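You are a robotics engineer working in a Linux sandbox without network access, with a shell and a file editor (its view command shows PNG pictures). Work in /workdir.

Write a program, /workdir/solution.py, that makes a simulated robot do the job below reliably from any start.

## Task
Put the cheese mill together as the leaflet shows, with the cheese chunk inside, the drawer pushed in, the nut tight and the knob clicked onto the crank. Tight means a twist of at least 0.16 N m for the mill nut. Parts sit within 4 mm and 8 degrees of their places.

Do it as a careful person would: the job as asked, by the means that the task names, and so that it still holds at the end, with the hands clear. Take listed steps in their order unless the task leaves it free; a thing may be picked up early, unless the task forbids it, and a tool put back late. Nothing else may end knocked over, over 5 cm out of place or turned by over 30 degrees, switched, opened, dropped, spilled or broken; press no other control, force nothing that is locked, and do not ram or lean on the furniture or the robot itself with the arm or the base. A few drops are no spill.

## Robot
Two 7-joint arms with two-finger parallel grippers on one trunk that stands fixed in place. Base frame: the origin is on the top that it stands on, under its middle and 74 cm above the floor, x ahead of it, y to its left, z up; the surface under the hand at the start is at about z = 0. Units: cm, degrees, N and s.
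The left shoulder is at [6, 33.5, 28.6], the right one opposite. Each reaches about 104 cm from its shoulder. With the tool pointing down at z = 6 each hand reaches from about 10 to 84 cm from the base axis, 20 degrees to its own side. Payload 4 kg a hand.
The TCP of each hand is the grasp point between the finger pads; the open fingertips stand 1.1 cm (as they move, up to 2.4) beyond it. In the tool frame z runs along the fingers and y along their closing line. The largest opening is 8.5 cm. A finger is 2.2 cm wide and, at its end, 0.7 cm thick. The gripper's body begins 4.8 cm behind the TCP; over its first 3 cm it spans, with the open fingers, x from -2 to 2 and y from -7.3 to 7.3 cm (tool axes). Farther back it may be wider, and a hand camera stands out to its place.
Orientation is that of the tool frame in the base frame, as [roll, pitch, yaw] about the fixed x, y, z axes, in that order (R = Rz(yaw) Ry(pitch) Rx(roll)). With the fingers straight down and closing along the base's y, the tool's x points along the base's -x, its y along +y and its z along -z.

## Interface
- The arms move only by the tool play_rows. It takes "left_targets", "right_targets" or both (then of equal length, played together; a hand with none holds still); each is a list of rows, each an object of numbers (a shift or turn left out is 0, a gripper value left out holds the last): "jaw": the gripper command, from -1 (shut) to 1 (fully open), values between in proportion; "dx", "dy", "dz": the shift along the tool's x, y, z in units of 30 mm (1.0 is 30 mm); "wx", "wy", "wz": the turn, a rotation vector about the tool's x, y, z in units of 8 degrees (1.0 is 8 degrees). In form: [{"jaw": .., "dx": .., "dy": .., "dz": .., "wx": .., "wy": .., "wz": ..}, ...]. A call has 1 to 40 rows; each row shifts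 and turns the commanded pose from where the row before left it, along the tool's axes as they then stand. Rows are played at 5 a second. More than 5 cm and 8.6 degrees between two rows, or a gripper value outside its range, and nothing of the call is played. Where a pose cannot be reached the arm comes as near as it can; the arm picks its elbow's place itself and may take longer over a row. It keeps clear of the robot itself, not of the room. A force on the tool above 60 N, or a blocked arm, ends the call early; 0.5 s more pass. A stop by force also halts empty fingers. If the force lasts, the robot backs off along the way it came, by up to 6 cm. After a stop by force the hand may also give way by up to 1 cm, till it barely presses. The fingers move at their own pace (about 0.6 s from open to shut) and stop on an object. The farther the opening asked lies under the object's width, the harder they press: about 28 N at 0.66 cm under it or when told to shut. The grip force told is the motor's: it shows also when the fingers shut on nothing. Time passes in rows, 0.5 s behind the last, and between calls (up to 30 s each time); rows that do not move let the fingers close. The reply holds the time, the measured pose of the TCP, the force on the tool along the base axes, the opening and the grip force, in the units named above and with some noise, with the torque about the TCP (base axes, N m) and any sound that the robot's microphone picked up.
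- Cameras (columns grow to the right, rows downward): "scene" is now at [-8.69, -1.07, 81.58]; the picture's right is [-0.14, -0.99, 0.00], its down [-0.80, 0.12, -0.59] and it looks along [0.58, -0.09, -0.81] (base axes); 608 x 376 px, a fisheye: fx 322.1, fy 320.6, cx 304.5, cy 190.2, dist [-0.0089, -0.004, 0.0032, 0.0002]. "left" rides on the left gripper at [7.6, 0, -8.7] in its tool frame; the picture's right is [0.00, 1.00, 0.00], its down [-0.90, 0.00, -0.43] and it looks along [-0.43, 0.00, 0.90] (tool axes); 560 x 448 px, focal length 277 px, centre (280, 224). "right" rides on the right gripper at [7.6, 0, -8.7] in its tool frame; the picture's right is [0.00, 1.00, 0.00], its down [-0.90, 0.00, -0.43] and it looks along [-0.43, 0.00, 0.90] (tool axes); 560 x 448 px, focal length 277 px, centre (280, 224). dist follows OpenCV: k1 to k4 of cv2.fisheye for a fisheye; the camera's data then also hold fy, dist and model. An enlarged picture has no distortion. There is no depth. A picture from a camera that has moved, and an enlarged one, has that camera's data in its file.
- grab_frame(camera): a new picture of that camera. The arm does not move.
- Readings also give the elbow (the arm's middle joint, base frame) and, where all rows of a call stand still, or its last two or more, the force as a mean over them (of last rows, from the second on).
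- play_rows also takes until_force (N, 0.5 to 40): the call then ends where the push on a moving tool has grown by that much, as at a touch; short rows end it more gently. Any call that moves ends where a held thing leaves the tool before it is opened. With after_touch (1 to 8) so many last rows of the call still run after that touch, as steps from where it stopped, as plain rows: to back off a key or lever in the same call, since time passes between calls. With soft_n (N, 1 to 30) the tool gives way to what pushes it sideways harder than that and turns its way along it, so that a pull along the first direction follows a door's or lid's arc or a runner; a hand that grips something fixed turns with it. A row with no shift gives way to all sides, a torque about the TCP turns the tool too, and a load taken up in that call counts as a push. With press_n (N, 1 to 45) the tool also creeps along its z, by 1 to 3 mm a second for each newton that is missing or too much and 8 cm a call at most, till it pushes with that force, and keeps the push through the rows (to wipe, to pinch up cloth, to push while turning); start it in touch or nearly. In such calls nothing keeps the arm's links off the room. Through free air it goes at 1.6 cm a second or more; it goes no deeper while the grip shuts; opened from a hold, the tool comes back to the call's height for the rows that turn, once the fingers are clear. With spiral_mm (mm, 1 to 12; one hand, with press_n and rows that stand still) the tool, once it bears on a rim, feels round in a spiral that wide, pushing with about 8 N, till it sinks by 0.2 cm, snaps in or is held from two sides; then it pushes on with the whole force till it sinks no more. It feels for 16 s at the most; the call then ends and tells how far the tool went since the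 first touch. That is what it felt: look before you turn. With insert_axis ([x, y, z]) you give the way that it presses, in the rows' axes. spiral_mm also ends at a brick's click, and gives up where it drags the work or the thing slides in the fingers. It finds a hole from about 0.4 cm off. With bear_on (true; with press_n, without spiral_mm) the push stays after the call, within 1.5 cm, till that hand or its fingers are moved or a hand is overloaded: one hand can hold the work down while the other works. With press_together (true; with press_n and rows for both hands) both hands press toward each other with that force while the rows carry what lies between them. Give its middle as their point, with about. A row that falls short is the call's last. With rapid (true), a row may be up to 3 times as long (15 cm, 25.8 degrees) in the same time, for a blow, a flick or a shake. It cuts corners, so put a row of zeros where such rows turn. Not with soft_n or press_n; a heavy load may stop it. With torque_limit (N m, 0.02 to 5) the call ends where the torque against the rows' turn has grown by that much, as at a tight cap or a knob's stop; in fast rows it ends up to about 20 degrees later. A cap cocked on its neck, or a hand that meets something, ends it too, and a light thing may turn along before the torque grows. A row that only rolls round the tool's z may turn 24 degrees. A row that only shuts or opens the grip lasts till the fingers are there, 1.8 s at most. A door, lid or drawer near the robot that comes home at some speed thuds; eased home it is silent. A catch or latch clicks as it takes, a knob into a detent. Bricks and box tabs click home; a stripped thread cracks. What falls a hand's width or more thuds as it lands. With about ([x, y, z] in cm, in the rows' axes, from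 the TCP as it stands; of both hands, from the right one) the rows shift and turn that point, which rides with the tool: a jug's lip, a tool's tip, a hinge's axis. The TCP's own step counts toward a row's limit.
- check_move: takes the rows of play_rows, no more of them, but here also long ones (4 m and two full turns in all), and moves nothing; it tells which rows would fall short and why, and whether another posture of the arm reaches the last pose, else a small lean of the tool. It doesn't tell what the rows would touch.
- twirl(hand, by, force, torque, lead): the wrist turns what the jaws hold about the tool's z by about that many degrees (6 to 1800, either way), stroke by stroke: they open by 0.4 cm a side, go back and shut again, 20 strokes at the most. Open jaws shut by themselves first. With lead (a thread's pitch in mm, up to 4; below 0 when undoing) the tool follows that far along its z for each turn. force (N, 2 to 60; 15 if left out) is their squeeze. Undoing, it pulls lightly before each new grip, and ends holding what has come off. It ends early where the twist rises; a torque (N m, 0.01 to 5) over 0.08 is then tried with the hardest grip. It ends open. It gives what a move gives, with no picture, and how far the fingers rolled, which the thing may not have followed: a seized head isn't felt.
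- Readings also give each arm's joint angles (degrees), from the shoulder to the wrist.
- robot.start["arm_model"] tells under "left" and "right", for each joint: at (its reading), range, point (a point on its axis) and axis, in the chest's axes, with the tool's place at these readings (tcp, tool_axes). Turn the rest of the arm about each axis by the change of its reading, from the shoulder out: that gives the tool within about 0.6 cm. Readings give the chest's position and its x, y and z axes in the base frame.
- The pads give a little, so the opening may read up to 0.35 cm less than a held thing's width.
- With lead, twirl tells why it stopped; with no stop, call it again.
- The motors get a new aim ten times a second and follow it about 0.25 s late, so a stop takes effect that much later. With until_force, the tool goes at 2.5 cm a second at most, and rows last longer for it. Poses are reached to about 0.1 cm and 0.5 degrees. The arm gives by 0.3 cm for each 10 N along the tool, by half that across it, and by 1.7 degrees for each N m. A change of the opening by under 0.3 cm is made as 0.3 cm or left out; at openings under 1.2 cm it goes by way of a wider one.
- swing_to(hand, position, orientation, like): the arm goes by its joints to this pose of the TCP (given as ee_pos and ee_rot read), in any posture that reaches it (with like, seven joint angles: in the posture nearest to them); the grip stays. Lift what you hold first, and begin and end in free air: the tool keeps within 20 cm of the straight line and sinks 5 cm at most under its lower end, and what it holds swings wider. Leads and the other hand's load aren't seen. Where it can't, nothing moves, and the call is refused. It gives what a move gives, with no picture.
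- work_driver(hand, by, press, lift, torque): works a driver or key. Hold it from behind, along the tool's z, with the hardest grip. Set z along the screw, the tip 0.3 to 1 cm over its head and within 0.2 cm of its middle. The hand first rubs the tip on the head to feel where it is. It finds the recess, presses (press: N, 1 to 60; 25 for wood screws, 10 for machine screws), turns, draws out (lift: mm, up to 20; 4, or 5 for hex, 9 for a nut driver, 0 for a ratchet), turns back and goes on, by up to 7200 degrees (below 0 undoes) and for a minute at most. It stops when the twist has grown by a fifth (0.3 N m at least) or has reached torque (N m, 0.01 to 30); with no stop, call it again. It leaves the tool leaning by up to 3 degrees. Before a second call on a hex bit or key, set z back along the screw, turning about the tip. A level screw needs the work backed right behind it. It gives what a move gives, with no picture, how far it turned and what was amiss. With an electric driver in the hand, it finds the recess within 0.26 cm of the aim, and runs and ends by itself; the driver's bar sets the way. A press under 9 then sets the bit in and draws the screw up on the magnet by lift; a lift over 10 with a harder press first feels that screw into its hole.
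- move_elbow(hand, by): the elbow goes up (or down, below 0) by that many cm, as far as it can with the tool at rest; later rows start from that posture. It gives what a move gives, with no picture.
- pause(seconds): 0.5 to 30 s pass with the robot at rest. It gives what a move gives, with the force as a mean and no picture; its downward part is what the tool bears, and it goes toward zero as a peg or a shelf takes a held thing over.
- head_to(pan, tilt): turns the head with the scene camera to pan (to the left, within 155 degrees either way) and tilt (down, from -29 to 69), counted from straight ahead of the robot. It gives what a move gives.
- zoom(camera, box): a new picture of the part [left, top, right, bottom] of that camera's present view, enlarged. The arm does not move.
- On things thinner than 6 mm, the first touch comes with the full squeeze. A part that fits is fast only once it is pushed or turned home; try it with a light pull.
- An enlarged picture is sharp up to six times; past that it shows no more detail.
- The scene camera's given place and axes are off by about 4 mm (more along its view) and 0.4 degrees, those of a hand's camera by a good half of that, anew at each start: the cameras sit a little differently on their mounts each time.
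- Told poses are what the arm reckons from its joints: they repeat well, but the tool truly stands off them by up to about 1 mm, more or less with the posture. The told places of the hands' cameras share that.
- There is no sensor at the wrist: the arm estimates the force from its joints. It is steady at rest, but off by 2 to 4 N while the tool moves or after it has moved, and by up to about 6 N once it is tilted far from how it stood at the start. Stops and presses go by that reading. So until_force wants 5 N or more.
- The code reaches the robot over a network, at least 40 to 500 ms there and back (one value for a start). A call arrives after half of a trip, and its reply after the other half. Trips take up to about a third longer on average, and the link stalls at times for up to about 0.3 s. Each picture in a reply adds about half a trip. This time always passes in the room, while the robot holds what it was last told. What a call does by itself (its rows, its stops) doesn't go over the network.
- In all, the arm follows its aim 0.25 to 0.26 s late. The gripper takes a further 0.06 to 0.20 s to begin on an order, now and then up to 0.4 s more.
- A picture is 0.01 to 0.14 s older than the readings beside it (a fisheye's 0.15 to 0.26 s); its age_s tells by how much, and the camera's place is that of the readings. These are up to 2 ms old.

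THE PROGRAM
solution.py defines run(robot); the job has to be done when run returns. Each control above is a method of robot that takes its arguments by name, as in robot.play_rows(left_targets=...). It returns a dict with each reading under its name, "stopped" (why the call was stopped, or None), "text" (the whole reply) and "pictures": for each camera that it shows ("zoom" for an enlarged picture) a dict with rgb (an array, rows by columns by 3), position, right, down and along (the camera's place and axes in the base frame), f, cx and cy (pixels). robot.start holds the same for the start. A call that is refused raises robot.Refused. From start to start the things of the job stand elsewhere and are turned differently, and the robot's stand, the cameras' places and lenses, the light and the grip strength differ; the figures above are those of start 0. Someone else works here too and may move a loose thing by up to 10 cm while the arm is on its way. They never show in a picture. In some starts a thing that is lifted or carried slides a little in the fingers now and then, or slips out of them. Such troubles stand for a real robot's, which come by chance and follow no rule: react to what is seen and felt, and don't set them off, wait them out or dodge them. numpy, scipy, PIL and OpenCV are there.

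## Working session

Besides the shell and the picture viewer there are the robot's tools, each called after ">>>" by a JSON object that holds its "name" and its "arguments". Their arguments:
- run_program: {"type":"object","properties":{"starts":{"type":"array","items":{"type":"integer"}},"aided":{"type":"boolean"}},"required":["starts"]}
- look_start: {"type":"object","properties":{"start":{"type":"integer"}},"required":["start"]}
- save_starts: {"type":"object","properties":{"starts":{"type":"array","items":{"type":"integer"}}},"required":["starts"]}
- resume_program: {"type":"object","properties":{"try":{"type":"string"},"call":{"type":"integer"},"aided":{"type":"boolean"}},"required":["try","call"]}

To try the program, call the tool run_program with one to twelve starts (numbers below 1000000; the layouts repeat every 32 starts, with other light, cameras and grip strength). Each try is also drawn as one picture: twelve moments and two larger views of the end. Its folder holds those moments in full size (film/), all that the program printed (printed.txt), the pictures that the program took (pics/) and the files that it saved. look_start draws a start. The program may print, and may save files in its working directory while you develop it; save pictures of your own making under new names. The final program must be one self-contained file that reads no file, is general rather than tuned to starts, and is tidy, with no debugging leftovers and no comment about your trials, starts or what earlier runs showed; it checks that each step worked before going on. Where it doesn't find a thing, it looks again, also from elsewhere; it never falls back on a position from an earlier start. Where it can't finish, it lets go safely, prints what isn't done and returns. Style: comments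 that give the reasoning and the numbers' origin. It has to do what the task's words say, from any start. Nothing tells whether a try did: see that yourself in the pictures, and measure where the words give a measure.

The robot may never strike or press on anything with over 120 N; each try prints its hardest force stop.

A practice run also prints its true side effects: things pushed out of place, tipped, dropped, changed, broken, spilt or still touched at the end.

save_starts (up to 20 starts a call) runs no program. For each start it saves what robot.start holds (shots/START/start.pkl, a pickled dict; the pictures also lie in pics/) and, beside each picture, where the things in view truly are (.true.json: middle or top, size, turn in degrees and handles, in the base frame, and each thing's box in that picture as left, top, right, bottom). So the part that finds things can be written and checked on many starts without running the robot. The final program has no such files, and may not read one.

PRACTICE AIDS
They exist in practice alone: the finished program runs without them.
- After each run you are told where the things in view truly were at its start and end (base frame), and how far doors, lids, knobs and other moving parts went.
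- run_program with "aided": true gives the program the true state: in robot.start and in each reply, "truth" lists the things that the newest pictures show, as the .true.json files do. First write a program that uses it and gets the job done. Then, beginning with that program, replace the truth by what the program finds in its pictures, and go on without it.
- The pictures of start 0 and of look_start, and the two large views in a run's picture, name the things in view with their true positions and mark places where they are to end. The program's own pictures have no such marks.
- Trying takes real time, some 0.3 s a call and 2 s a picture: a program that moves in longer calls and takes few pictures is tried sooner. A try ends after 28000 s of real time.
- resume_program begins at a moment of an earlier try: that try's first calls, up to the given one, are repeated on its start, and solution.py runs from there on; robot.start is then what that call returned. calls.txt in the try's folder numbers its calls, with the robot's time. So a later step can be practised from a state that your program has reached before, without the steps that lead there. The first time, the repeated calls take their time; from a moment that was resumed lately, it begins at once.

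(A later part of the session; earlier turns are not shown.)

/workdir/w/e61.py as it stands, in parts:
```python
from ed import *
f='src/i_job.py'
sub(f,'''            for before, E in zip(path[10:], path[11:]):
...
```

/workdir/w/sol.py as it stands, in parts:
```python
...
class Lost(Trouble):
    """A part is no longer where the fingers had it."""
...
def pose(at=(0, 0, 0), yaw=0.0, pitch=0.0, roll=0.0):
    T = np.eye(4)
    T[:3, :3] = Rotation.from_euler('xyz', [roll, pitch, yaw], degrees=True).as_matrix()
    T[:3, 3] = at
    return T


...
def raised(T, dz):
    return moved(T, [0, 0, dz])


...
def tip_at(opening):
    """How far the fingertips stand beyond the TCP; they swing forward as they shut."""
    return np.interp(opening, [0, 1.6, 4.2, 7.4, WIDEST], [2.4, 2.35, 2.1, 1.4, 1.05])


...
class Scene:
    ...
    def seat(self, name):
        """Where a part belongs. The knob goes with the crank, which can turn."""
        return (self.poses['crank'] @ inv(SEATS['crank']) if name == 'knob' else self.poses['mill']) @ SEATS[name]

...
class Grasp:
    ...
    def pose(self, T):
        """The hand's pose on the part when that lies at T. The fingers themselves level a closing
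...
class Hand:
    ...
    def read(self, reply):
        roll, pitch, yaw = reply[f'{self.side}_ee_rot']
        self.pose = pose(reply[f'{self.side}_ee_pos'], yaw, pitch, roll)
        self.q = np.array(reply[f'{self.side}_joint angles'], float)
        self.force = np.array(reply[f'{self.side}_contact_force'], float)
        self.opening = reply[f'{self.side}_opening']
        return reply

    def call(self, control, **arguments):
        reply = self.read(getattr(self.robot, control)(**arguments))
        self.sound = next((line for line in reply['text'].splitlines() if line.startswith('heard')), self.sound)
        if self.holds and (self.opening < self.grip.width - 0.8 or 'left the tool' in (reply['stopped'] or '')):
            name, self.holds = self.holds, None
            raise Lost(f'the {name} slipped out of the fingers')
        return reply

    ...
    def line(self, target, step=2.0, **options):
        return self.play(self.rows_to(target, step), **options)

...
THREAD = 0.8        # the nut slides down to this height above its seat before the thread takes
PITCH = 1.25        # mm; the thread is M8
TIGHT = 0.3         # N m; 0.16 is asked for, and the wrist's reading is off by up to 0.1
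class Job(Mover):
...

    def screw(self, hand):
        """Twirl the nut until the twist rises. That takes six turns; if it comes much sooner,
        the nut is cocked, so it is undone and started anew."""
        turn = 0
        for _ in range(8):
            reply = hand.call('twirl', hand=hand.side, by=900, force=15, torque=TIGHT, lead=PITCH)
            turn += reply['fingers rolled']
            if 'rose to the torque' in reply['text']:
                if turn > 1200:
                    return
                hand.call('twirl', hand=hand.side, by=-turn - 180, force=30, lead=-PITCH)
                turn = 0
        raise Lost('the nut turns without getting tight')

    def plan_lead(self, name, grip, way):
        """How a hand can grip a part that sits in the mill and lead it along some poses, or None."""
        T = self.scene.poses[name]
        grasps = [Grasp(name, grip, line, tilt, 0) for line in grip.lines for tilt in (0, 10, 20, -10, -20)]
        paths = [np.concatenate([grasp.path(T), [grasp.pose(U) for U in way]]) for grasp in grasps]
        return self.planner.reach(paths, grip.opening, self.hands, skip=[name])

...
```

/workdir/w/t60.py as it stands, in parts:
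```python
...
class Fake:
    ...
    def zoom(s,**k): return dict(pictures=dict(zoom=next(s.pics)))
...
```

>>> {"name": "resume_program", "arguments": {"try": "057_start300", "call": 285, "aided": true}}

```text
start 300: the program ran to its end; ended at 651 s after 18 calls; force stops 0; side effects: none; picture: runs/058_start300/film.png
truly, at the start (base frame, cm): mill drawer middle [18.5, 33.8, 1.7], turned -53.0 degrees; grating disc middle [23.9, 9.5, 0.8], turned -68.0 degrees; cheese chunk middle [47.5, 20.1, 1.7], turned 55.0 degrees; mill barrel middle [30.4, 24.8, 3.5], turned 104.0 degrees; press plate middle [44.6, -10.2, 3.3], turned 68.0 degrees; mill lid middle [42.9, -21.1, 1.3], turned 88.0 degrees; mill crank middle [27.2, -18.6, 0.9], turned 13.0 degrees; crank knob middle [26.4, -26.4, 1.3], turned 19.0 degrees; mill nut middle [13.1, -8.6, 0.7], turned 115.0 degrees; leaflet middle [60.8, -8.4, 13.3], turned -91.0 degrees
truly, at the end (base frame, cm): mill drawer middle [31.5, -5.0, 2.7], turned -90.0 degrees; grating disc middle [33.0, -5.0, 6.6], turned -87.0 degrees; cheese chunk middle [33.0, -7.0, 7.7], turned -90.0 degrees; mill barrel middle [33.0, -4.9, 9.5], turned 13.0 degrees; press plate middle [33.0, -5.0, 12.7], turned 30.0 degrees; mill lid middle [33.1, -4.9, 13.7], turned 102.0 degrees; mill crank middle [33.0, -8.4, 15.7], turned -90.0 degrees; crank knob middle [26.4, -26.4, 1.3], turned 19.0 degrees; mill nut middle [33.0, -5.0, 17.4], turned 145.0 degrees; leaflet middle [60.8, -8.4, 13.3], turned -91.0 degrees
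t: 568.0
left_ee_pos: [33.03, -4.94, 19.38]
left_ee_rot: [-180.0, 0.5, -59.9]
left_contact_force: [-1.2, -0.6, 0.7]
left_mean force: [-0.66, -1.08, 0.67]
left_torque: [0.09, -0.22, 0.1]
left_opening: 4.0
left_grasp_force: 0.0
left_joint angles: [52.5, 27.8, -2.7, 91.9, 1.5, 60.9, 4.2]
left_elbow: [18.29, 17.83, 65.81]
right_ee_pos: [37.2, -26.23, 68.67]
right_ee_rot: [172.0, -54.2, 12.5]
right_contact_force: [1.2, -4.4, 1.1]
right_mean force: [1.23, -4.52, 1.04]
right_torque: [0.54, 0.17, 0.29]

[{'name': 'mill drawer', 'centre': [31.5, -5.0, 2.7], 'size': [5.8, 10.0, 3.3], 'yaw': -90.0, 'tilt': 0, 'foot_top_z': [1.0, 4.3]}, {'name': 'grating disc', 'centre': [33.0, -5.0, 6.6], 'size': [7.4, 7.4, 1.6], 'yaw': -87.0, 'tilt': 0, 'foot_top_z': [5.8, 7.4]}, {'name': 'cheese chunk', 'centre': [33.0, -7.0, 7.7], 'size': [1.9, 4.2, 3.4], 'yaw': -90.0, 'tilt': 0, 'foot_top_z': [6.0, 9.4]}, {'name': 'mill barrel', 'centre': [33.0, -4.9, 9.5], 'size': [7.4, 7.4, 7.0], 'yaw': 13.0, 'tilt': 0, 'foo
before None  chunk None None plate None None crank None None nut None None
0 ([33.02, -4.92, 19.36], [179.7, 0.6, -105.1], [-0.2, -3.4, 0.9], 4.2, 45.0)  chunk None None plate None None crank None None nut None None
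1 ([33.15, -4.98, 19.32], [179.5, 0.0, -149.9], [-0.6, -1.8, -0.7], 4.2, 45.0)  chunk None None plate None None crank None None nut None None
2 ([33.14, -4.92, 19.29], [179.5, -0.2, 165.0], [-1.2, -2.2, -0.6], 4.2, 45.0)  chunk None None plate None None crank None None nut None None
3 ([33.13, -5.02, 19.26], [179.9, -0.6, 120.0], [-1.7, -0.6, 0.4], 4.2, 45.0)  chunk None None plate None None crank None None nut None None
4 ([33.14, -5.04, 19.23], [179.8, -0.7, 120.1], [-1.1, -3.5, -0.5], 4.2, 45.0)  chunk None None plate None None crank None None nut None None
5 ([33.13, -5.02, 19.21], [179.9, -0.5, 120.2], [-1.2, -2.4, -1.2], 4.2, 45.0)  chunk None None plate None None crank None None nut None None
6 ([33.14, -5.05, 19.22], [179.6, -0.5, 120.3], [-0.3, -1.1, 1.2], 4.2, 45.0)  chunk None None plate None None crank None None nut None None
7 ([33.13, -5.05, 19.19], [179.4, -0.6, 120.1], [-0.5, -1.6, 0.3], 4.2, 45.0)  chunk None None plate None None crank None None nut None None
```

```bash
cd /workdir && cat > solution.py <<'E'
def show(robot, tag, r=None):
    p = robot.zoom(camera='left', box=[130, 130, 430, 370])
    s = ''
    for x in p['truth']:
        n = x['name']
        if any(k in n for k in ('crank', 'nut', 'plate', 'cheese')) and 'knob' not in n:
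            s += f" {n.split()[-1]} yaw {x['yaw']} tilt {x['tilt']} z {x['foot_top_z']}"
    print(tag, r and (r['left_ee_pos'], r['left_ee_rot'][2], r['left_contact_force'], r.get('fingers rolled')), s)
def run(robot):
    show(robot, 'before')
    for k in range(3):
        r = robot.twirl(hand='left', by=900, force=15, torque=0.3, lead=1.25)
        show(robot, k, r)
E
```

```text
(no output)
```

>>> {"name": "resume_program", "arguments": {"try": "057_start300", "call": 285, "aided": true}}

```text
start 300: the program ran to its end; ended at 745 s after 7 calls; force stops 0; side effects: none; picture: runs/059_start300/film.png
truly, at the start (base frame, cm): mill drawer middle [18.5, 33.8, 1.7], turned -53.0 degrees; grating disc middle [23.9, 9.5, 0.8], turned -68.0 degrees; cheese chunk middle [47.5, 20.1, 1.7], turned 55.0 degrees; mill barrel middle [30.4, 24.8, 3.5], turned 104.0 degrees; press plate middle [44.6, -10.2, 3.3], turned 68.0 degrees; mill lid middle [42.9, -21.1, 1.3], turned 88.0 degrees; mill crank middle [27.2, -18.6, 0.9], turned 13.0 degrees; crank knob middle [26.4, -26.4, 1.3], turned 19.0 degrees; mill nut middle [13.1, -8.6, 0.7], turned 115.0 degrees; leaflet middle [60.8, -8.4, 13.3], turned -91.0 degrees
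truly, at the end (base frame, cm): mill drawer middle [31.5, -5.0, 2.7], turned -90.0 degrees; grating disc middle [33.0, -5.0, 6.6], turned -87.0 degrees; cheese chunk middle [31.0, -4.1, 7.7], turned 153.0 degrees; mill barrel middle [33.0, -5.0, 9.5], turned 12.0 degrees; press plate middle [33.0, -5.0, 12.7], turned -43.0 degrees; mill lid middle [33.1, -5.0, 13.7], turned 100.0 degrees; mill crank middle [29.8, -6.0, 15.9], turned -163.0 degrees; crank knob middle [26.4, -26.4, 1.3], turned 19.0 degrees; mill nut middle [33.0, -5.0, 16.8], turned 145.0 degrees; leaflet middle [60.8, -8.4, 13.3], turned -91.0 degrees
before None  chunk yaw -90.0 tilt 0 z [6.0, 9.4] plate yaw 30.0 tilt 1 z [9.3, 16.0] crank yaw -90.0 tilt 15 z [13.5, 17.8] nut yaw 145.0 tilt 0 z [16.9, 18.3]
0 ([33.08, -4.98, 18.86], 120.2, [0.0, -0.2, -1.1], 900.0)  chunk yaw -90.0 tilt 0 z [6.0, 9.4] plate yaw 23.0 tilt 0 z [9.4, 16.0] crank yaw -99.0 tilt 10 z [14.0, 17.5] nut yaw -41.0 tilt 0 z [16.6, 18.0]
1 ([33.07, -5.02, 18.41], 119.8, [-0.5, 0.5, -1.6], 900.0)  chunk yaw 153.0 tilt 0 z [6.0, 9.4] plate yaw -6.0 tilt 0 z [9.4, 16.0] crank yaw -126.0 tilt 4 z [14.6, 17.1] nut yaw 135.0 tilt 0 z [16.2, 17.6]
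2 ([33.11, -5.0, 18.45], -170.8, [-0.2, -2.1, 0.3], 341.0)  chunk yaw 153.0 tilt 0 z [6.0, 9.4] plate yaw -43.0 tilt 1 z [9.3, 16.1] crank yaw -163.0 tilt 2 z [14.8, 17.0] nut yaw 145.0 tilt 0 z [16.1, 17.5]
```

```bash
cd /workdir && for d in runs/0{37,39,40,41,45,50}_*; do [ -f $d/log.txt ] || continue; grep -B2 -E ' twirl ' $d/log.txt | grep -E '^#' | python3 -c "
import sys,re
L=sys.stdin.read().strip().split('\n')
z=[]
for l in L:
    m=re.findall(r'\[([^\]]*)\]',l)
    if m: z.append(m[0].split()[2])
print('$(basename $d)',*z)"; done; grep -E -B8 -A3 ' twirl ' runs/045_start81/log.txt | cut -c1-420; grep -n -A6 'def tip_at' w/sol.py; grep -n -A32 '^class Grasp' w/sol.py
```

```text
037_start37 19.33 18.95 18.61 18.48
037_start39 19.37 19.10 18.69 18.55
037_start40 19.34 18.95 18.66 18.52
037_start42 19.33 19.06 18.75 18.49
037_start46 19.32 19.00 18.62 18.51
037_start50 19.28 18.88 18.58 18.47
039_start64 19.32 18.97 18.65 18.45
039_start65 19.37 18.98 18.61 18.39
039_start66 19.28 18.91 18.55 18.35
039_start68 19.29 19.05 18.66 18.54
039_start73 19.43 19.28 19.09 18.94
039_start75 19.43 19.07 18.70 18.46
040_start67 19.25 18.93 18.56 18.46
040_start69 19.29 18.99 18.68 18.52
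040_start70 19.38 18.96 18.72 18.51
040_start71 19.47 19.18 18.99 18.96
040_start72 19.35 18.94 18.63 18.48
040_start73 19.40 19.27 19.15 19.05
041_start74 19.38 19.05 18.65 18.55
041_start76 19.40 19.08 18.65 18.50
041_start77 19.50 19.11 18.67 18.53
041_start78 19.41 19.01 18.62 18.54
041_start79
041_start80 19.56 19.53 19.35 19.33
045_start101 19.41 19.27 19.08 18.99
045_start143 19.28 18.96 18.70 18.54
045_start79 19.31 18.84 18.55 18.34
045_start81 19.30 19.25 19.20 19.21
045_start82 19.44 19.07 18.80 18.54
045_start83 19.32 19.14 18.81 18.65
050_start117 19.44 19.11 18.86 18.68
050_start21 19.41 19.13 18.91 18.71
050_start53 19.42 19.24 18.95 18.76
050_start54 19.36 18.98 18.67 18.52
050_start55 19.31 18.96 18.74 18.39 18.37
050_start85 19.33 19.04 18.88 18.57
   fit104 see_load nut sup 0.86 seen 0.90 [32.85 -0.04 19.55] [-0.2 -0.3 16.7] moved [-0.05 -0.01 -0.01] 2.3deg err[0.04 -0.14 -0.05]
#409 t789 l 5r {'until_force': 7} [33.03 0.03 20.22] [-179.6 0.1 -60.7] F[1 0 -1] o2.84 
#410 t790 l 1r  [32.94 -0.01 20.21] [-179.6 0.0 -60.7] F[1 1 -0] o2.84 
#411 t790 l 1r  [32.95 0.01 20.19] [-179.6 0.1 -60.7] F[1 1 -0] o2.84 
#412 t792 l 3r {'until_force': 7} [33.00 -0.03 19.55] [-180.0 0.5 -60.7] F[2 -0 -2] o2.84 
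#413 t793 l 3r  [33.02 -0.08 19.35] [-179.9 0.3 -60.7] F[2 -2 -1] o2.84 
#414 t794 l jaw-0.07  [33.01 0.12 19.30] [-179.9 0.3 -60.7] F[2 0 -2] o3.92 
> screw left
#415 t856 l twirl {'by': 900, 'force': 15, 'torque': 0.3, 'lead': 1.25} [32.97 -0.10 19.25] [179.1 0.1 118.8] F[-0 0 -0] o4.23 fingers rolled: 900.0 | strokes: 6
#416 t928 l twirl {'by': 900, 'force': 15, 'torque': 0.3, 'lead': 1.25} [33.00 -0.13 19.20] [179.4 0.6 118.2] F[-0 0 1] o4.32 fingers rolled: 900.0 | strokes: 6
#417 t967 l twirl {'by': 900, 'force': 15, 'torque': 0.3, 'lead': 1.25} [32.94 -0.07 19.21] [-179.9 1.3 167.0] F[0 1 0] o4.21 fingers rolled: 351.0 | strokes: 4 | stopped: the twist at the wrist rose to the torque asked for
#418 t969 l 5r  [32.95 -0.11 21.80] [-179.9 1.4 167.0] F[-0 1 1] o4.21 
#419 t970 l 2r  [32.96 -0.06 25.26] [-179.9 1.4 167.0] F[1 1 -1] o4.21 
> confirm left nut
750:def tip_at(opening):
751-    """How far the fingertips stand beyond the TCP; they swing forward as they shut."""
752-    return np.interp(opening, [0, 1.6, 4.2, 7.4, WIDEST], [2.4, 2.35, 2.1, 1.4, 1.05])
753-
754-
755-def hand_balls(opening):
756-    """Balls (x, y, z, radius) in the tool frame that cover gripper, camera and wrist."""
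989:class Grasp:
990-    name: str
991-    grip: Grip
992-    line: np.ndarray
993-    tilt: float
994-    slant: float        # how far the way out goes back along the hand as it rises
995-
996-    def pose(self, T):
997-        """The hand's pose on the part when that lies at T. The fingers themselves level a closing
998-        line that slopes a little; for a steeper one the hand is rolled."""
999-        point, line, t = apply(T, self.grip.point), T[:3, :3] @ self.line, np.radians(self.tilt)
1000-        # The lower corner of a tilted pad (2.2 wide) keeps 2.5 mm from the floor.
1001-        floor = T[2, 3] + self.grip.floor if lean(T) < 20 else 0
1002-        point[2] = max(point[2], floor + 0.25 + BITE * np.cos(t) + 1.1 * abs(np.sin(t)))
1003-        roll = -np.degrees(np.arcsin(line[2])) * (abs(line[2]) > LEVEL)
1004-        G = pose(point, bearing(line) + 90, roll=roll) @ tool((0, 0, 0), 0, self.tilt)
1005-        return G @ pose((0, 0, BITE - tip_at(self.grip.width)))
1006-
1007-    def path(self, T):
1008-        """The way down to it, square to the closing line. At its corner the fingertips are 2.5 cm above the part."""
1009-        G = self.pose(T)
1010-        rise = apply(T, SHAPES[self.name].corners)[:, 2].max() + 2.5 - apply(G, (0, 0, tip_at(WIDEST)))[2]
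1011-        aside = -rise * G[:2, 1] * G[2, 1] / (1 - G[2, 1] ** 2)
1012-        return path_through(G, (*aside, rise), (*(aside - self.slant * G[:2, 2]), HOVER))
1013-
1014-    def checks(self, T):
1015-        """The options for the clearance of that way. A grip on a wall puts a finger inside the part."""
1016-        return dict(skip=[self.name], target=None if self.grip.on_wall else (SHAPES[self.name], T))
1017-
1018-
1019-def path_through(T, *offsets):
1020-    """Poses along straight stretches from T by way of the offsets, reversed so as to end at T."""
1021-    corners = np.array([(0, 0, 0), *offsets], float)
```

```bash
cd /workdir && cat > solution.py <<'E'
def show(robot, tag, r=None):
    p = robot.zoom(camera='left', box=[130, 130, 430, 370])
    s = ''
    for x in p['truth']:
        n = x['name']
        if any(k in n for k in ('crank', 'nut', 'plate', 'cheese')) and 'knob' not in n:
            s += f" {n.split()[-1]} yaw {x['yaw']} tilt {x['tilt']} z {x['foot_top_z']}"
    print(tag, r and (r['left_ee_pos'], r['left_ee_rot'][2], r['left_contact_force'], r.get('fingers rolled'), r['stopped']), s)
def run(robot):
    show(robot, 'before'); r = robot.start; turn = 0
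    for k in range(3):
        z = 16.1 + max(0.8 - turn / 360 * .125, 0) + 0.6 + 2.25
        r = robot.play_rows(left_targets=[{'dz': (r['left_ee_pos'][2] - z) / 3}])
        print('raised to', r['left_ee_pos'], z)
        r = robot.twirl(hand='left', by=900, force=15, torque=0.3, lead=1.25); turn += r['fingers rolled']
        show(robot, k, r)
    print(r['text'][-300:])
E
sed -n '/^class Hand/,/^def /p' w/sol.py | head -190
```

```text
class Hand:
    """One arm's controls, with its latest readings."""

    def __init__(self, robot, side, chest):
        self.robot, self.side = robot, side
        self.arm = Arm(robot.start['arm_model'][side], chest)
        self.mount = np.eye(4)      # the error of the camera's told place, in the tool frame
        self.refused = []           # poses to which the robot found no way
        self.trail = []             # the postures by which it has come since it was folded away
        self.holds, self.grip, self.in_hand = None, None, None
        self.sound = ''             # the last thing that the microphone picked up
        self.read(robot.start)
        self.aim = self.pose

    def read(self, reply):
        roll, pitch, yaw = reply[f'{self.side}_ee_rot']
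        self.pose = pose(reply[f'{self.side}_ee_pos'], yaw, pitch, roll)
        self.q = np.array(reply[f'{self.side}_joint angles'], float)
        self.force = np.array(reply[f'{self.side}_contact_force'], float)
        self.opening = reply[f'{self.side}_opening']
        return reply

    def call(self, control, **arguments):
        reply = self.read(getattr(self.robot, control)(**arguments))
        self.sound = next((line for line in reply['text'].splitlines() if line.startswith('heard')), self.sound)
        if self.holds and (self.opening < self.grip.width - 0.8 or 'left the tool' in (reply['stopped'] or '')):
            name, self.holds = self.holds, None
            raise Lost(f'the {name} slipped out of the fingers')
        return reply

    def play(self, rows, **options):
        """Play any number of rows; gives the last reply."""
        for k in range(0, len(rows), 40):
            reply = self.call('play_rows', **{f'{self.side}_targets': rows[k:k + 40]}, **options)
            if reply['stopped']:
                break
        return reply

    def press_down(self, rows, force, **options):
        self.play(rows, press_n=force, insert_axis=(-self.pose[2, :3]).tolist(), **options)

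    def rows_to(self, target, step):
        """Rows of `step` cm and at most 5 degrees that lead straight to a pose."""
        start = self.pose.copy()
        # The wrist sticks within 0.4 degrees of its aim; correcting that would only shake it.
        if gap_between(start, self.aim)[1] < 1:
            start[:3, :3] = self.aim[:3, :3]
        self.aim = target
        length, angle = gap_between(start, target)
        count = int(np.ceil(max(length / step, angle / 5, 1)))
        turn = twist_between(start, target)[3:] / count
        shift = (target[:3, 3] - start[:3, 3]) / count
        rows = []
        for k in range(count):
            axes = twisted(start, np.r_[0, 0, 0, k * turn])[:3, :3]
            values = np.r_[shift @ axes / 3, np.degrees(turn) / 8]
            rows.append(dict(zip(('dx', 'dy', 'dz', 'wx', 'wy', 'wz'), map(float, values))))
        return rows

    def line(self, target, step=2.0, **options):
        return self.play(self.rows_to(target, step), **options)

    def go(self, target, step=2.0):
        """Go to a pose through free air."""
        # After a press, the first centimetres of a move only take the load off the arm.
        for _ in range(2):
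            reply = self.line(target, step)
            length = gap_between(self.pose, target)[0]
            if reply['stopped'] or length < 0.4:
                break
        if reply['stopped'] or length > 1:
            raise Trouble(f'the {self.side} arm stopped {length:.1f} cm short: {reply["stopped"]}')

    def settle(self, target, point=(0, 0, 0), within=0.04):
        """Bring a point that rides with the tool onto the vertical through its target. The
        joints stick and slip by about 1 mm, so only part of each miss is made up."""
        for _ in range(6):
            miss = apply(target, point) - apply(self.pose, point)
            if np.linalg.norm(miss * [1, 1, 0.4]) < within:
                break
            self.line(moved(target, self.pose[:3, 3] + 0.7 * miss - target[:3, 3]))

    def jaw(self, opening):
        self.play([{'jaw': float(np.clip(2 * opening / WIDEST - 1, -1, 1))}])

    def shut_on(self, grip):
        """Shut the fingers. Whether they stop at the grip's width, less the pads' give; if not, they open again."""
        self.jaw(0)
        holds = abs(self.opening - grip.width + 0.1) < 0.4
        if not holds:
            self.jaw(grip.opening)
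        return holds

    def swing(self, end):
        """Go by the joints to a posture. The robot wants the tool to stay within 20 cm of the
        straight line and to sink by 5 cm at most, so a longer arc is made in halves."""
        start = self.q
        way = self.arm.forward(np.linspace(start, end, 15))[0][:, :3, 3]
        bulge = np.linalg.norm(way - np.linspace(way[0], way[-1], 15), axis=1).max()
        if bulge > 14 or way[:, 2].min() < min(way[0, 2], way[-1, 2]) - 3:
            self.swing((start + end) / 2)
            self.swing(end)
            return
        T = self.arm.pose_at(end)
        angles = Rotation.from_matrix(T[:3, :3]).as_euler('xyz', degrees=True)
        try:
            reply = self.call('swing_to', hand=self.side, position=T[:3, 3].tolist(),
                              orientation=angles.tolist(), like=end.tolist())
        except self.robot.Refused as refusal:
            raise Barred(f'the {self.side} arm refused a swing: {refusal}') from None
        self.aim = T
        if reply['stopped']:
            self.refused.append(T)
            raise Trouble(f'the {self.side} arm did not end its swing: {reply["stopped"]}')
        if np.abs(self.q - end).max() > 12:
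            raise Barred(f'the {self.side} arm took another posture')

    def was_refused(self, T):
        return any(length < 6 and angle < 40 for length, angle in (gap_between(T, U) for U in self.refused))

    def balls(self):
        balls = hand_balls(self.opening)
        return np.vstack([balls, load_balls(self.holds, self.in_hand)]) if self.holds else balls

    def look(self, point=None, radius=None):
        """A picture from the hand's camera: all of it, or enlarged around a point."""
        if point is None:
            picture = self.robot.grab_frame(camera=self.side)['pictures'][self.side]
        else:
            x, y, depth = apply(inv(self.pose @ CAMERA), point)
            box = window(np.array([280, 224]) + 277 * np.array([x, y]) / depth, 277 * radius / depth, (560, 448))
            picture = self.robot.zoom(camera=self.side, box=box)['pictures']['zoom']
        return View(picture, self.pose @ self.mount @ inv(self.pose), [(finger_shape(self.opening), self.pose)])


def window(centre, radius, size):
```

>>> {"name": "resume_program", "arguments": {"try": "057_start300", "call": 285, "aided": true}}

```text
start 300: the program ran to its end; ended at 747 s after 10 calls; force stops 0; side effects: none; picture: runs/060_start300/film.png
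truly, at the start (base frame, cm): mill drawer middle [18.5, 33.8, 1.7], turned -53.0 degrees; grating disc middle [23.9, 9.5, 0.8], turned -68.0 degrees; cheese chunk middle [47.5, 20.1, 1.7], turned 55.0 degrees; mill barrel middle [30.4, 24.8, 3.5], turned 104.0 degrees; press plate middle [44.6, -10.2, 3.3], turned 68.0 degrees; mill lid middle [42.9, -21.1, 1.3], turned 88.0 degrees; mill crank middle [27.2, -18.6, 0.9], turned 13.0 degrees; crank knob middle [26.4, -26.4, 1.3], turned 19.0 degrees; mill nut middle [13.1, -8.6, 0.7], turned 115.0 degrees; leaflet middle [60.8, -8.4, 13.3], turned -91.0 degrees
truly, at the end (base frame, cm): mill drawer middle [31.5, -5.0, 2.7], turned -90.0 degrees; grating disc middle [33.0, -5.0, 6.6], turned -87.0 degrees; cheese chunk middle [33.0, -7.0, 7.7], turned -90.0 degrees; mill barrel middle [33.0, -4.9, 9.5], turned 13.0 degrees; press plate middle [33.0, -5.0, 12.7], turned 30.0 degrees; mill lid middle [33.1, -4.9, 13.7], turned 102.0 degrees; mill crank middle [33.0, -8.3, 15.9], turned -90.0 degrees; crank knob middle [26.4, -26.4, 1.3], turned 19.0 degrees; mill nut middle [33.0, -5.0, 16.8], turned 145.0 degrees; leaflet middle [60.8, -8.4, 13.3], turned -91.0 degrees
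before None  chunk yaw -90.0 tilt 0 z [6.0, 9.4] plate yaw 30.0 tilt 1 z [9.3, 16.0] crank yaw -90.0 tilt 15 z [13.5, 17.8] nut yaw 145.0 tilt 0 z [16.9, 18.3]
raised to [33.02, -4.94, 19.66] 19.750000000000004
0 ([33.08, -5.03, 19.23], 120.3, [-1.4, -0.2, 0.5], 900.0, None)  chunk yaw -90.0 tilt 0 z [6.0, 9.4] plate yaw 30.0 tilt 1 z [9.3, 16.0] crank yaw -90.0 tilt 10 z [14.0, 17.5] nut yaw -39.0 tilt 0 z [16.6, 18.0]
raised to [33.1, -5.04, 19.45] 19.437500000000004
1 ([33.07, -5.07, 19.01], 120.1, [0.0, -1.6, -0.5], 900.0, None)  chunk yaw -90.0 tilt 0 z [6.0, 9.4] plate yaw 30.0 tilt 1 z [9.3, 16.1] crank yaw -90.0 tilt 4 z [14.6, 17.1] nut yaw 135.0 tilt 0 z [16.2, 17.6]
raised to [33.09, -5.06, 19.12] 19.125000000000004
2 ([33.1, -5.03, 18.92], -171.8, [1.9, -1.0, -0.5], 326.0, 'the twist at the wrist rose to the torque asked for')  chunk yaw -90.0 tilt 0 z [6.0, 9.4] plate yaw 30.0 tilt 1 z [9.3, 16.1] crank yaw -90.0 tilt 3 z [14.8, 17.0] nut yaw 145.0 tilt 0 z [16.1, 17.5]
[-4.5, -25.0, -11.3, 74.9, -0.2, 75.2, 0.1]
right_elbow: [-11.9, -32.09, 66.7]
chest position: [0.01, 0.01, 28.59]
chest axes: [[1.0, 0.0, 0.0], [0.0, 1.0, 0.0], [0.0, 0.0, 1.0]]
head pan, tilt: [0.1, 58.1]
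fingers rolled: 326.0
strokes: 4
stopped: the twist at the wrist rose to the torque asked for
```

```bash
cd /workdir; cat > solution.py <<'E'
def run(robot):
    p = robot.zoom(camera='left', box=[130, 130, 430, 370])
    print(robot.start['text'][-120:])
    for x in p['truth']:
        print(x['name'], x['yaw'], x['tilt'], x['foot_top_z'])
E
```

```text
(no output)
```

>>> {"name": "resume_program", "arguments": {"try": "057_start315", "call": 324, "aided": true}}

```text
start 315: the program ran to its end; ended at 744 s after 1 calls; force stops 0; side effects: none; picture: runs/061_start315/film.png
truly, at the start (base frame, cm): mill drawer middle [35.9, 19.2, 1.7], turned -149.0 degrees; grating disc middle [22.7, 19.9, 0.8], turned -22.0 degrees; cheese chunk middle [35.4, 31.8, 1.7], turned 86.0 degrees; mill barrel middle [38.3, 4.8, 3.5], turned -78.0 degrees; press plate middle [39.8, -21.1, 3.3], turned 29.0 degrees; mill lid middle [29.8, -50.7, 1.3], turned 103.0 degrees; mill crank middle [16.2, -14.9, 0.9], turned -53.0 degrees; crank knob middle [42.0, -33.5, 1.3], turned 163.0 degrees; mill nut middle [18.2, -32.0, 0.7], turned 131.0 degrees; leaflet middle [59.2, -9.1, 13.3], turned -94.0 degrees
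truly, at the end (base frame, cm): mill drawer middle [31.5, -10.0, 2.7], turned -90.0 degrees; grating disc middle [32.9, -10.0, 6.6], turned 18.0 degrees; cheese chunk middle [33.0, -12.0, 7.7], turned -90.0 degrees; mill barrel middle [33.0, -10.0, 9.5], turned -78.0 degrees; press plate middle [33.0, -10.0, 12.7], turned 30.0 degrees; mill lid middle [33.1, -10.0, 13.7], turned 74.0 degrees; mill crank middle [33.0, -13.3, 15.9], turned -92.0 degrees; crank knob middle [42.0, -33.5, 1.3], turned 163.0 degrees; mill nut middle [33.0, -10.0, 16.8], turned 145.0 degrees; leaflet middle [59.2, -9.1, 13.3], turned -94.0 degrees
ad pan, tilt: [-0.1, 58.0]
fingers rolled: 342.0
strokes: 4
stopped: the twist at the wrist rose to the torque asked for
mill drawer -90.0 0 [1.0, 4.3]
grating disc 18.0 0 [5.8, 7.4]
cheese chunk -90.0 0 [6.0, 9.4]
mill barrel -78.0 0 [6.0, 13.0]
press plate 30.0 1 [9.3, 16.0]
mill lid 74.0 0 [12.4, 15.0]
mill crank -92.0 2 [14.8, 17.0]
crank knob 163.0 95 [-0.1, 2.6]
mill nut 145.0 0 [16.1, 17.5]
leaflet -94.0 0 [0.0, 26.5]
```

>>> {"name": "resume_program", "arguments": {"try": "057_start300", "call": 288, "aided": true}}

```text
start 300: the program ran to its end; ended at 745 s after 1 calls; force stops 0; side effects: none; picture: runs/062_start300/film.png
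truly, at the start (base frame, cm): mill drawer middle [18.5, 33.8, 1.7], turned -53.0 degrees; grating disc middle [23.9, 9.5, 0.8], turned -68.0 degrees; cheese chunk middle [47.5, 20.1, 1.7], turned 55.0 degrees; mill barrel middle [30.4, 24.8, 3.5], turned 104.0 degrees; press plate middle [44.6, -10.2, 3.3], turned 68.0 degrees; mill lid middle [42.9, -21.1, 1.3], turned 88.0 degrees; mill crank middle [27.2, -18.6, 0.9], turned 13.0 degrees; crank knob middle [26.4, -26.4, 1.3], turned 19.0 degrees; mill nut middle [13.1, -8.6, 0.7], turned 115.0 degrees; leaflet middle [60.8, -8.4, 13.3], turned -91.0 degrees
truly, at the end (base frame, cm): mill drawer middle [31.5, -5.0, 2.7], turned -90.0 degrees; grating disc middle [33.0, -5.0, 6.6], turned -87.0 degrees; cheese chunk middle [32.7, -7.0, 7.7], turned -100.0 degrees; mill barrel middle [32.9, -5.0, 9.5], turned 12.0 degrees; press plate middle [33.0, -5.0, 12.7], turned 17.0 degrees; mill lid middle [33.0, -5.0, 13.7], turned 101.0 degrees; mill crank middle [32.2, -8.2, 15.9], turned -103.0 degrees; crank knob middle [26.4, -26.4, 1.3], turned 19.0 degrees; mill nut middle [33.0, -5.0, 16.8], turned 153.0 degrees; leaflet middle [60.8, -8.4, 13.3], turned -91.0 degrees
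ead pan, tilt: [0.1, 58.1]
fingers rolled: 334.0
strokes: 4
stopped: the twist at the wrist rose to the torque asked for
mill drawer -90.0 0 [1.0, 4.3]
grating disc -87.0 0 [5.8, 7.4]
cheese chunk -100.0 0 [6.0, 9.4]
mill barrel 12.0 0 [6.0, 13.0]
press plate 17.0 0 [9.4, 16.0]
mill lid 101.0 0 [12.4, 15.0]
mill crank -103.0 2 [14.8, 17.0]
crank knob 19.0 95 [-0.1, 2.6]
mill nut 153.0 0 [16.1, 17.5]
leaflet -91.0 0 [0.0, 26.5]
```

```bash
cd /workdir && cat > solution.py <<'E'
def nut(robot):
    p = robot.zoom(camera='left', box=[130, 130, 430, 370])
    return [(x['name'], x['yaw']) for x in p['truth'] if x['name'] in ('mill nut', 'mill crank')]
def run(robot):
    r = robot.start
    r = robot.play_rows(left_targets=[{'dz': (r['left_ee_pos'][2] - 19.0) / 3}])
    r = robot.play_rows(left_targets=[{'jaw': -1}, {}, {}, {}])
    r = robot.pause(seconds=1); t0 = r['left_torque'][2]; y0 = r['left_ee_rot'][2]
    print('start', t0, y0, nut(robot))
    for k in range(10):
        robot.play_rows(left_targets=[{'wz': -0.08}]); r = robot.pause(seconds=0.5)
        print(round(r['left_torque'][2] - t0, 3), round(r['left_ee_rot'][2] - y0, 1), nut(robot))
E
```

```text
(no output)
```

>>> {"name": "resume_program", "arguments": {"try": "057_start300", "call": 288, "aided": true}}

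```text
start 300: the program ran to its end; ended at 781 s after 34 calls; force stops 0; side effects: mill nut is still touched; picture: runs/063_start300/film.png
truly, at the start (base frame, cm): mill drawer middle [18.5, 33.8, 1.7], turned -53.0 degrees; grating disc middle [23.9, 9.5, 0.8], turned -68.0 degrees; cheese chunk middle [47.5, 20.1, 1.7], turned 55.0 degrees; mill barrel middle [30.4, 24.8, 3.5], turned 104.0 degrees; press plate middle [44.6, -10.2, 3.3], turned 68.0 degrees; mill lid middle [42.9, -21.1, 1.3], turned 88.0 degrees; mill crank middle [27.2, -18.6, 0.9], turned 13.0 degrees; crank knob middle [26.4, -26.4, 1.3], turned 19.0 degrees; mill nut middle [13.1, -8.6, 0.7], turned 115.0 degrees; leaflet middle [60.8, -8.4, 13.3], turned -91.0 degrees
truly, at the end (base frame, cm): mill drawer middle [31.5, -5.0, 2.7], turned -90.0 degrees; grating disc middle [33.0, -5.0, 6.6], turned -87.0 degrees; cheese chunk middle [32.7, -7.0, 7.7], turned -100.0 degrees; mill barrel middle [32.9, -5.0, 9.5], turned 12.0 degrees; press plate middle [33.0, -5.0, 12.7], turned 17.0 degrees; mill lid middle [33.0, -5.0, 13.7], turned 101.0 degrees; mill crank middle [32.2, -8.2, 15.9], turned -103.0 degrees; crank knob middle [26.4, -26.4, 1.3], turned 19.0 degrees; mill nut middle [33.0, -5.0, 16.8], turned 158.0 degrees; leaflet middle [60.8, -8.4, 13.3], turned -91.0 degrees
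start -0.16 -162.2 [('mill crank', -103.0), ('mill nut', 153.0)]
-0.2 0.3 [('mill crank', -103.0), ('mill nut', 153.0)]
-0.19 0.9 [('mill crank', -103.0), ('mill nut', 153.0)]
-0.2 1.6 [('mill crank', -103.0), ('mill nut', 154.0)]
-0.22 2.3 [('mill crank', -103.0), ('mill nut', 154.0)]
-0.18 3.0 [('mill crank', -103.0), ('mill nut', 155.0)]
-0.19 3.7 [('mill crank', -103.0), ('mill nut', 156.0)]
-0.19 3.8 [('mill crank', -103.0), ('mill nut', 156.0)]
-0.13 4.7 [('mill crank', -103.0), ('mill nut', 156.0)]
-0.13 5.5 [('mill crank', -103.0), ('mill nut', 157.0)]
-0.14 6.3 [('mill crank', -103.0), ('mill nut', 158.0)]
```

```bash
cd /workdir && cat > solution.py <<'E'
def nut(robot):
    p = robot.zoom(camera='left', box=[130, 130, 430, 370])
    return [(x['name'], x['yaw']) for x in p['truth'] if x['name'] in ('mill nut', 'mill crank')]
def run(robot):
    r = robot.start
    for tq in (0.3, 0.3, 0.35, 0.4, 0.4, 0.5):
        r = robot.play_rows(left_targets=[{'dz': (r['left_ee_pos'][2] - 19.2) / 3}]); t = r['t']
        r = robot.twirl(hand='left', by=120, force=15, torque=tq, lead=1.25)
        print(tq, r['left_ee_pos'], r['fingers rolled'], r['strokes'], r['stopped'], round(r['t'] - t), nut(robot))
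    r = robot.play_rows(left_targets=[{'dz': (r['left_ee_pos'][2] - 19.0) / 3}])
    r = robot.pause(seconds=1); print('open', r['left_torque'][2])
    r = robot.play_rows(left_targets=[{'jaw': -1}, {}, {}, {}])
    r = robot.pause(seconds=1); t0 = r['left_torque'][2]; y0 = r['left_ee_rot'][2]
    print('start', t0, y0, nut(robot))
    for k in range(16):
        robot.play_rows(left_targets=[{'wz': -0.25}]); r = robot.pause(seconds=1)
        print(round(r['left_torque'][2] - t0, 3), round(r['left_ee_rot'][2] - y0, 1), nut(robot)[1:])
E
```

```text
(no output)
```

>>> {"name": "resume_program", "arguments": {"try": "057_start300", "call": 288, "aided": true}}

```text
start 300: the program ran to its end; ended at 899 s after 71 calls; force stops 0; side effects: mill nut is still touched; picture: runs/064_start300/film.png
truly, at the start (base frame, cm): mill drawer middle [18.5, 33.8, 1.7], turned -53.0 degrees; grating disc middle [23.9, 9.5, 0.8], turned -68.0 degrees; cheese chunk middle [47.5, 20.1, 1.7], turned 55.0 degrees; mill barrel middle [30.4, 24.8, 3.5], turned 104.0 degrees; press plate middle [44.6, -10.2, 3.3], turned 68.0 degrees; mill lid middle [42.9, -21.1, 1.3], turned 88.0 degrees; mill crank middle [27.2, -18.6, 0.9], turned 13.0 degrees; crank knob middle [26.4, -26.4, 1.3], turned 19.0 degrees; mill nut middle [13.1, -8.6, 0.7], turned 115.0 degrees; leaflet middle [60.8, -8.4, 13.3], turned -91.0 degrees
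truly, at the end (base frame, cm): mill drawer middle [31.5, -5.0, 2.7], turned -90.0 degrees; grating disc middle [33.0, -5.0, 6.6], turned -87.0 degrees; cheese chunk middle [32.7, -7.0, 7.7], turned -100.0 degrees; mill barrel middle [32.9, -5.0, 9.5], turned 12.0 degrees; press plate middle [33.0, -5.0, 12.7], turned 17.0 degrees; mill lid middle [33.0, -5.0, 13.7], turned 101.0 degrees; mill crank middle [32.2, -8.2, 15.9], turned -103.0 degrees; crank knob middle [26.4, -26.4, 1.3], turned 19.0 degrees; mill nut middle [33.0, -5.0, 16.8], turned 173.0 degrees; leaflet middle [60.8, -8.4, 13.3], turned -91.0 degrees
0.3 [33.08, -5.01, 19.15] 2.0 2 the twist at the wrist rose to the torque asked for 12 [('mill crank', -103.0), ('mill nut', 145.0)]
0.3 [33.11, -5.0, 19.23] 1.0 2 the twist at the wrist rose to the torque asked for 12 [('mill crank', -103.0), ('mill nut', 145.0)]
0.35 [33.13, -5.0, 19.21] 1.0 2 the twist at the wrist rose to the torque asked for 12 [('mill crank', -103.0), ('mill nut', 145.0)]
0.4 [33.12, -5.03, 19.2] 22.0 2 the twist at the wrist rose to the torque asked for 13 [('mill crank', -103.0), ('mill nut', 145.0)]
0.4 [33.1, -5.05, 19.17] 22.0 2 the twist at the wrist rose to the torque asked for 14 [('mill crank', -103.0), ('mill nut', 145.0)]
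0.5 [33.16, -5.04, 19.18] 120.0 2 None 18 [('mill crank', -103.0), ('mill nut', 145.0)]
open 0.08
start 0.14 127.5 [('mill crank', -103.0), ('mill nut', 145.0)]
-0.32 1.3 [('mill nut', 145.0)]
-0.35 3.3 [('mill nut', 145.0)]
-0.36 5.1 [('mill nut', 147.0)]
-0.33 7.2 [('mill nut', 149.0)]
-0.36 9.4 [('mill nut', 151.0)]
-0.31 11.3 [('mill nut', 153.0)]
-0.28 13.2 [('mill nut', 154.0)]
-0.32 15.3 [('mill nut', 156.0)]
-0.34 17.5 [('mill nut', 158.0)]
-0.34 19.3 [('mill nut', 160.0)]
-0.28 21.5 [('mill nut', 162.0)]
-0.25 23.6 [('mill nut', 165.0)]
-0.21 25.6 [('mill nut', 167.0)]
-0.2 27.6 [('mill nut', 168.0)]
-0.19 29.7 [('mill nut', 171.0)]
-0.2 31.8 [('mill nut', 173.0)]
```

```bash
cd /workdir/w && cat ed.py && cat > e80.py <<'E'
p='src/i_job.py'; s=open(p).read()
a=s.index('    def screw(self, hand):'); b=s.index('    def plan_lead(')
s=s[:a]+'''    def twirl(self, hand, by, turn):
        """Twirl the nut on, which has made `turn` degrees so far. The fingertips first go 6 mm above
        its underside: lower, they would catch the hub of a tipped crank, and take the cheese round with it."""
        underside = self.scene.seat('nut')[2, 3] + max(THREAD - turn / 3600 * PITCH, 0)
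        hand.line(raised(hand.pose, underside + 0.6 + tip_at(hand.grip.width) - hand.pose[2, 3]))
        return hand.call('twirl', hand=hand.side, by=by, force=15, torque=TIGHT, lead=PITCH)

    def screw(self, hand):
        """Twirl the nut until the twist rises. That takes six turns; if it comes much sooner,
        the nut is cocked, so it is undone and started anew."""
        turn = 0
        for _ in range(8):
            reply = self.twirl(hand, 900, turn)
            turn += reply['fingers rolled']
            if 'rose to the torque' in reply['text']:
                if turn > 1200:
                    self.twirl(hand, 60, turn)      # the stop can come some degrees early
                    return
                hand.call('twirl', hand=hand.side, by=-turn - 180, force=30, lead=-PITCH)
                turn = 0
        raise Lost('the nut turns without getting tight')

'''+s[b:]
open(p,'w').write(s)
E
python3 e80.py && cd .. && sh w/build.sh && cp w/sol.py solution.py && awk 'length>120' solution.py; diff w/sol_057.py solution.py; grep -n "'nut'" solution.py | head -20; cp w/sol.py w/sol_065.py
```

```text
def sub(f,a,b,n=1):
    f='/workdir/w/'+f; s=open(f).read(); assert s.count(a)==n or (n==0 and a in s),(f,a,s.count(a)); open(f,'w').write(s.replace(a,b))
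def between(f,a,b,new):
    """replace from the start of a up to (not including) b"""
    f='/workdir/w/'+f; s=open(f).read(); i=s.index(a); j=s.index(b,i) if b else len(s); open(f,'w').write(s[:i]+new+s[j:])
2098a2099,2105
>     def twirl(self, hand, by, turn):
>         """Twirl the nut on, which has made `turn` degrees so far. The fingertips first go 6 mm above
>         its underside: lower, they would catch the hub of a tipped crank, and take the cheese round with it."""
>         underside = self.scene.seat('nut')[2, 3] + max(THREAD - turn / 3600 * PITCH, 0)
>         hand.line(raised(hand.pose, underside + 0.6 + tip_at(hand.grip.width) - hand.pose[2, 3]))
>         return hand.call('twirl', hand=hand.side, by=by, force=15, torque=TIGHT, lead=PITCH)
> 
2104c2111
<             reply = hand.call('twirl', hand=hand.side, by=900, force=15, torque=TIGHT, lead=PITCH)
---
>             reply = self.twirl(hand, 900, turn)
2107a2115
>                     self.twirl(hand, 60, turn)      # the stop can come some degrees early
268:    'nut': Shape(turned((0.82, 0), (0.9, 0.08), (0.9, 0.4), holes=[ring(0.5)]),
280:    'crank': pose((0, 0, 14.95), 90), 'nut': pose((0, 0, 16.1)),
316:    'crank': [(186,), (6, 90), (6, -90)], 'nut': [(90,), (180,)], 'knob': [(93,), (75,), (180,)]}.items()}
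541:           'plate': [BLACK], 'lid': [RED, PINK], 'crank': [STEEL], 'nut': [BRASS, PALE],
934:    'nut': [Grip((0, 0, 1.2), 2.66, ANY, 0, (0, 0, 0)), Grip((0, 0, 1.6), 2.66, ANY, 0, leans=FALLEN)],
1409:    brass, knob = finder.likeness('nut', 0), Shape(SHAPES['drawer'].solids[-1])
1988:         'lid': [15.95], 'crank': [15.95], 'nut': [SPINDLE_TOP], 'knob': [14.95 + PIN_TOP]}
2058:        spin = inv(scene.seat(name)) @ goal @ pose((0, 0, THREAD * (name == 'nut')))
2078:            allowed = {'drawer': IN_SLOT, 'nut': 0.3}.get(name, NEAR_SEAT)
2093:        if name == 'nut':
2102:        underside = self.scene.seat('nut')[2, 3] + max(THREAD - turn / 3600 * PITCH, 0)
```

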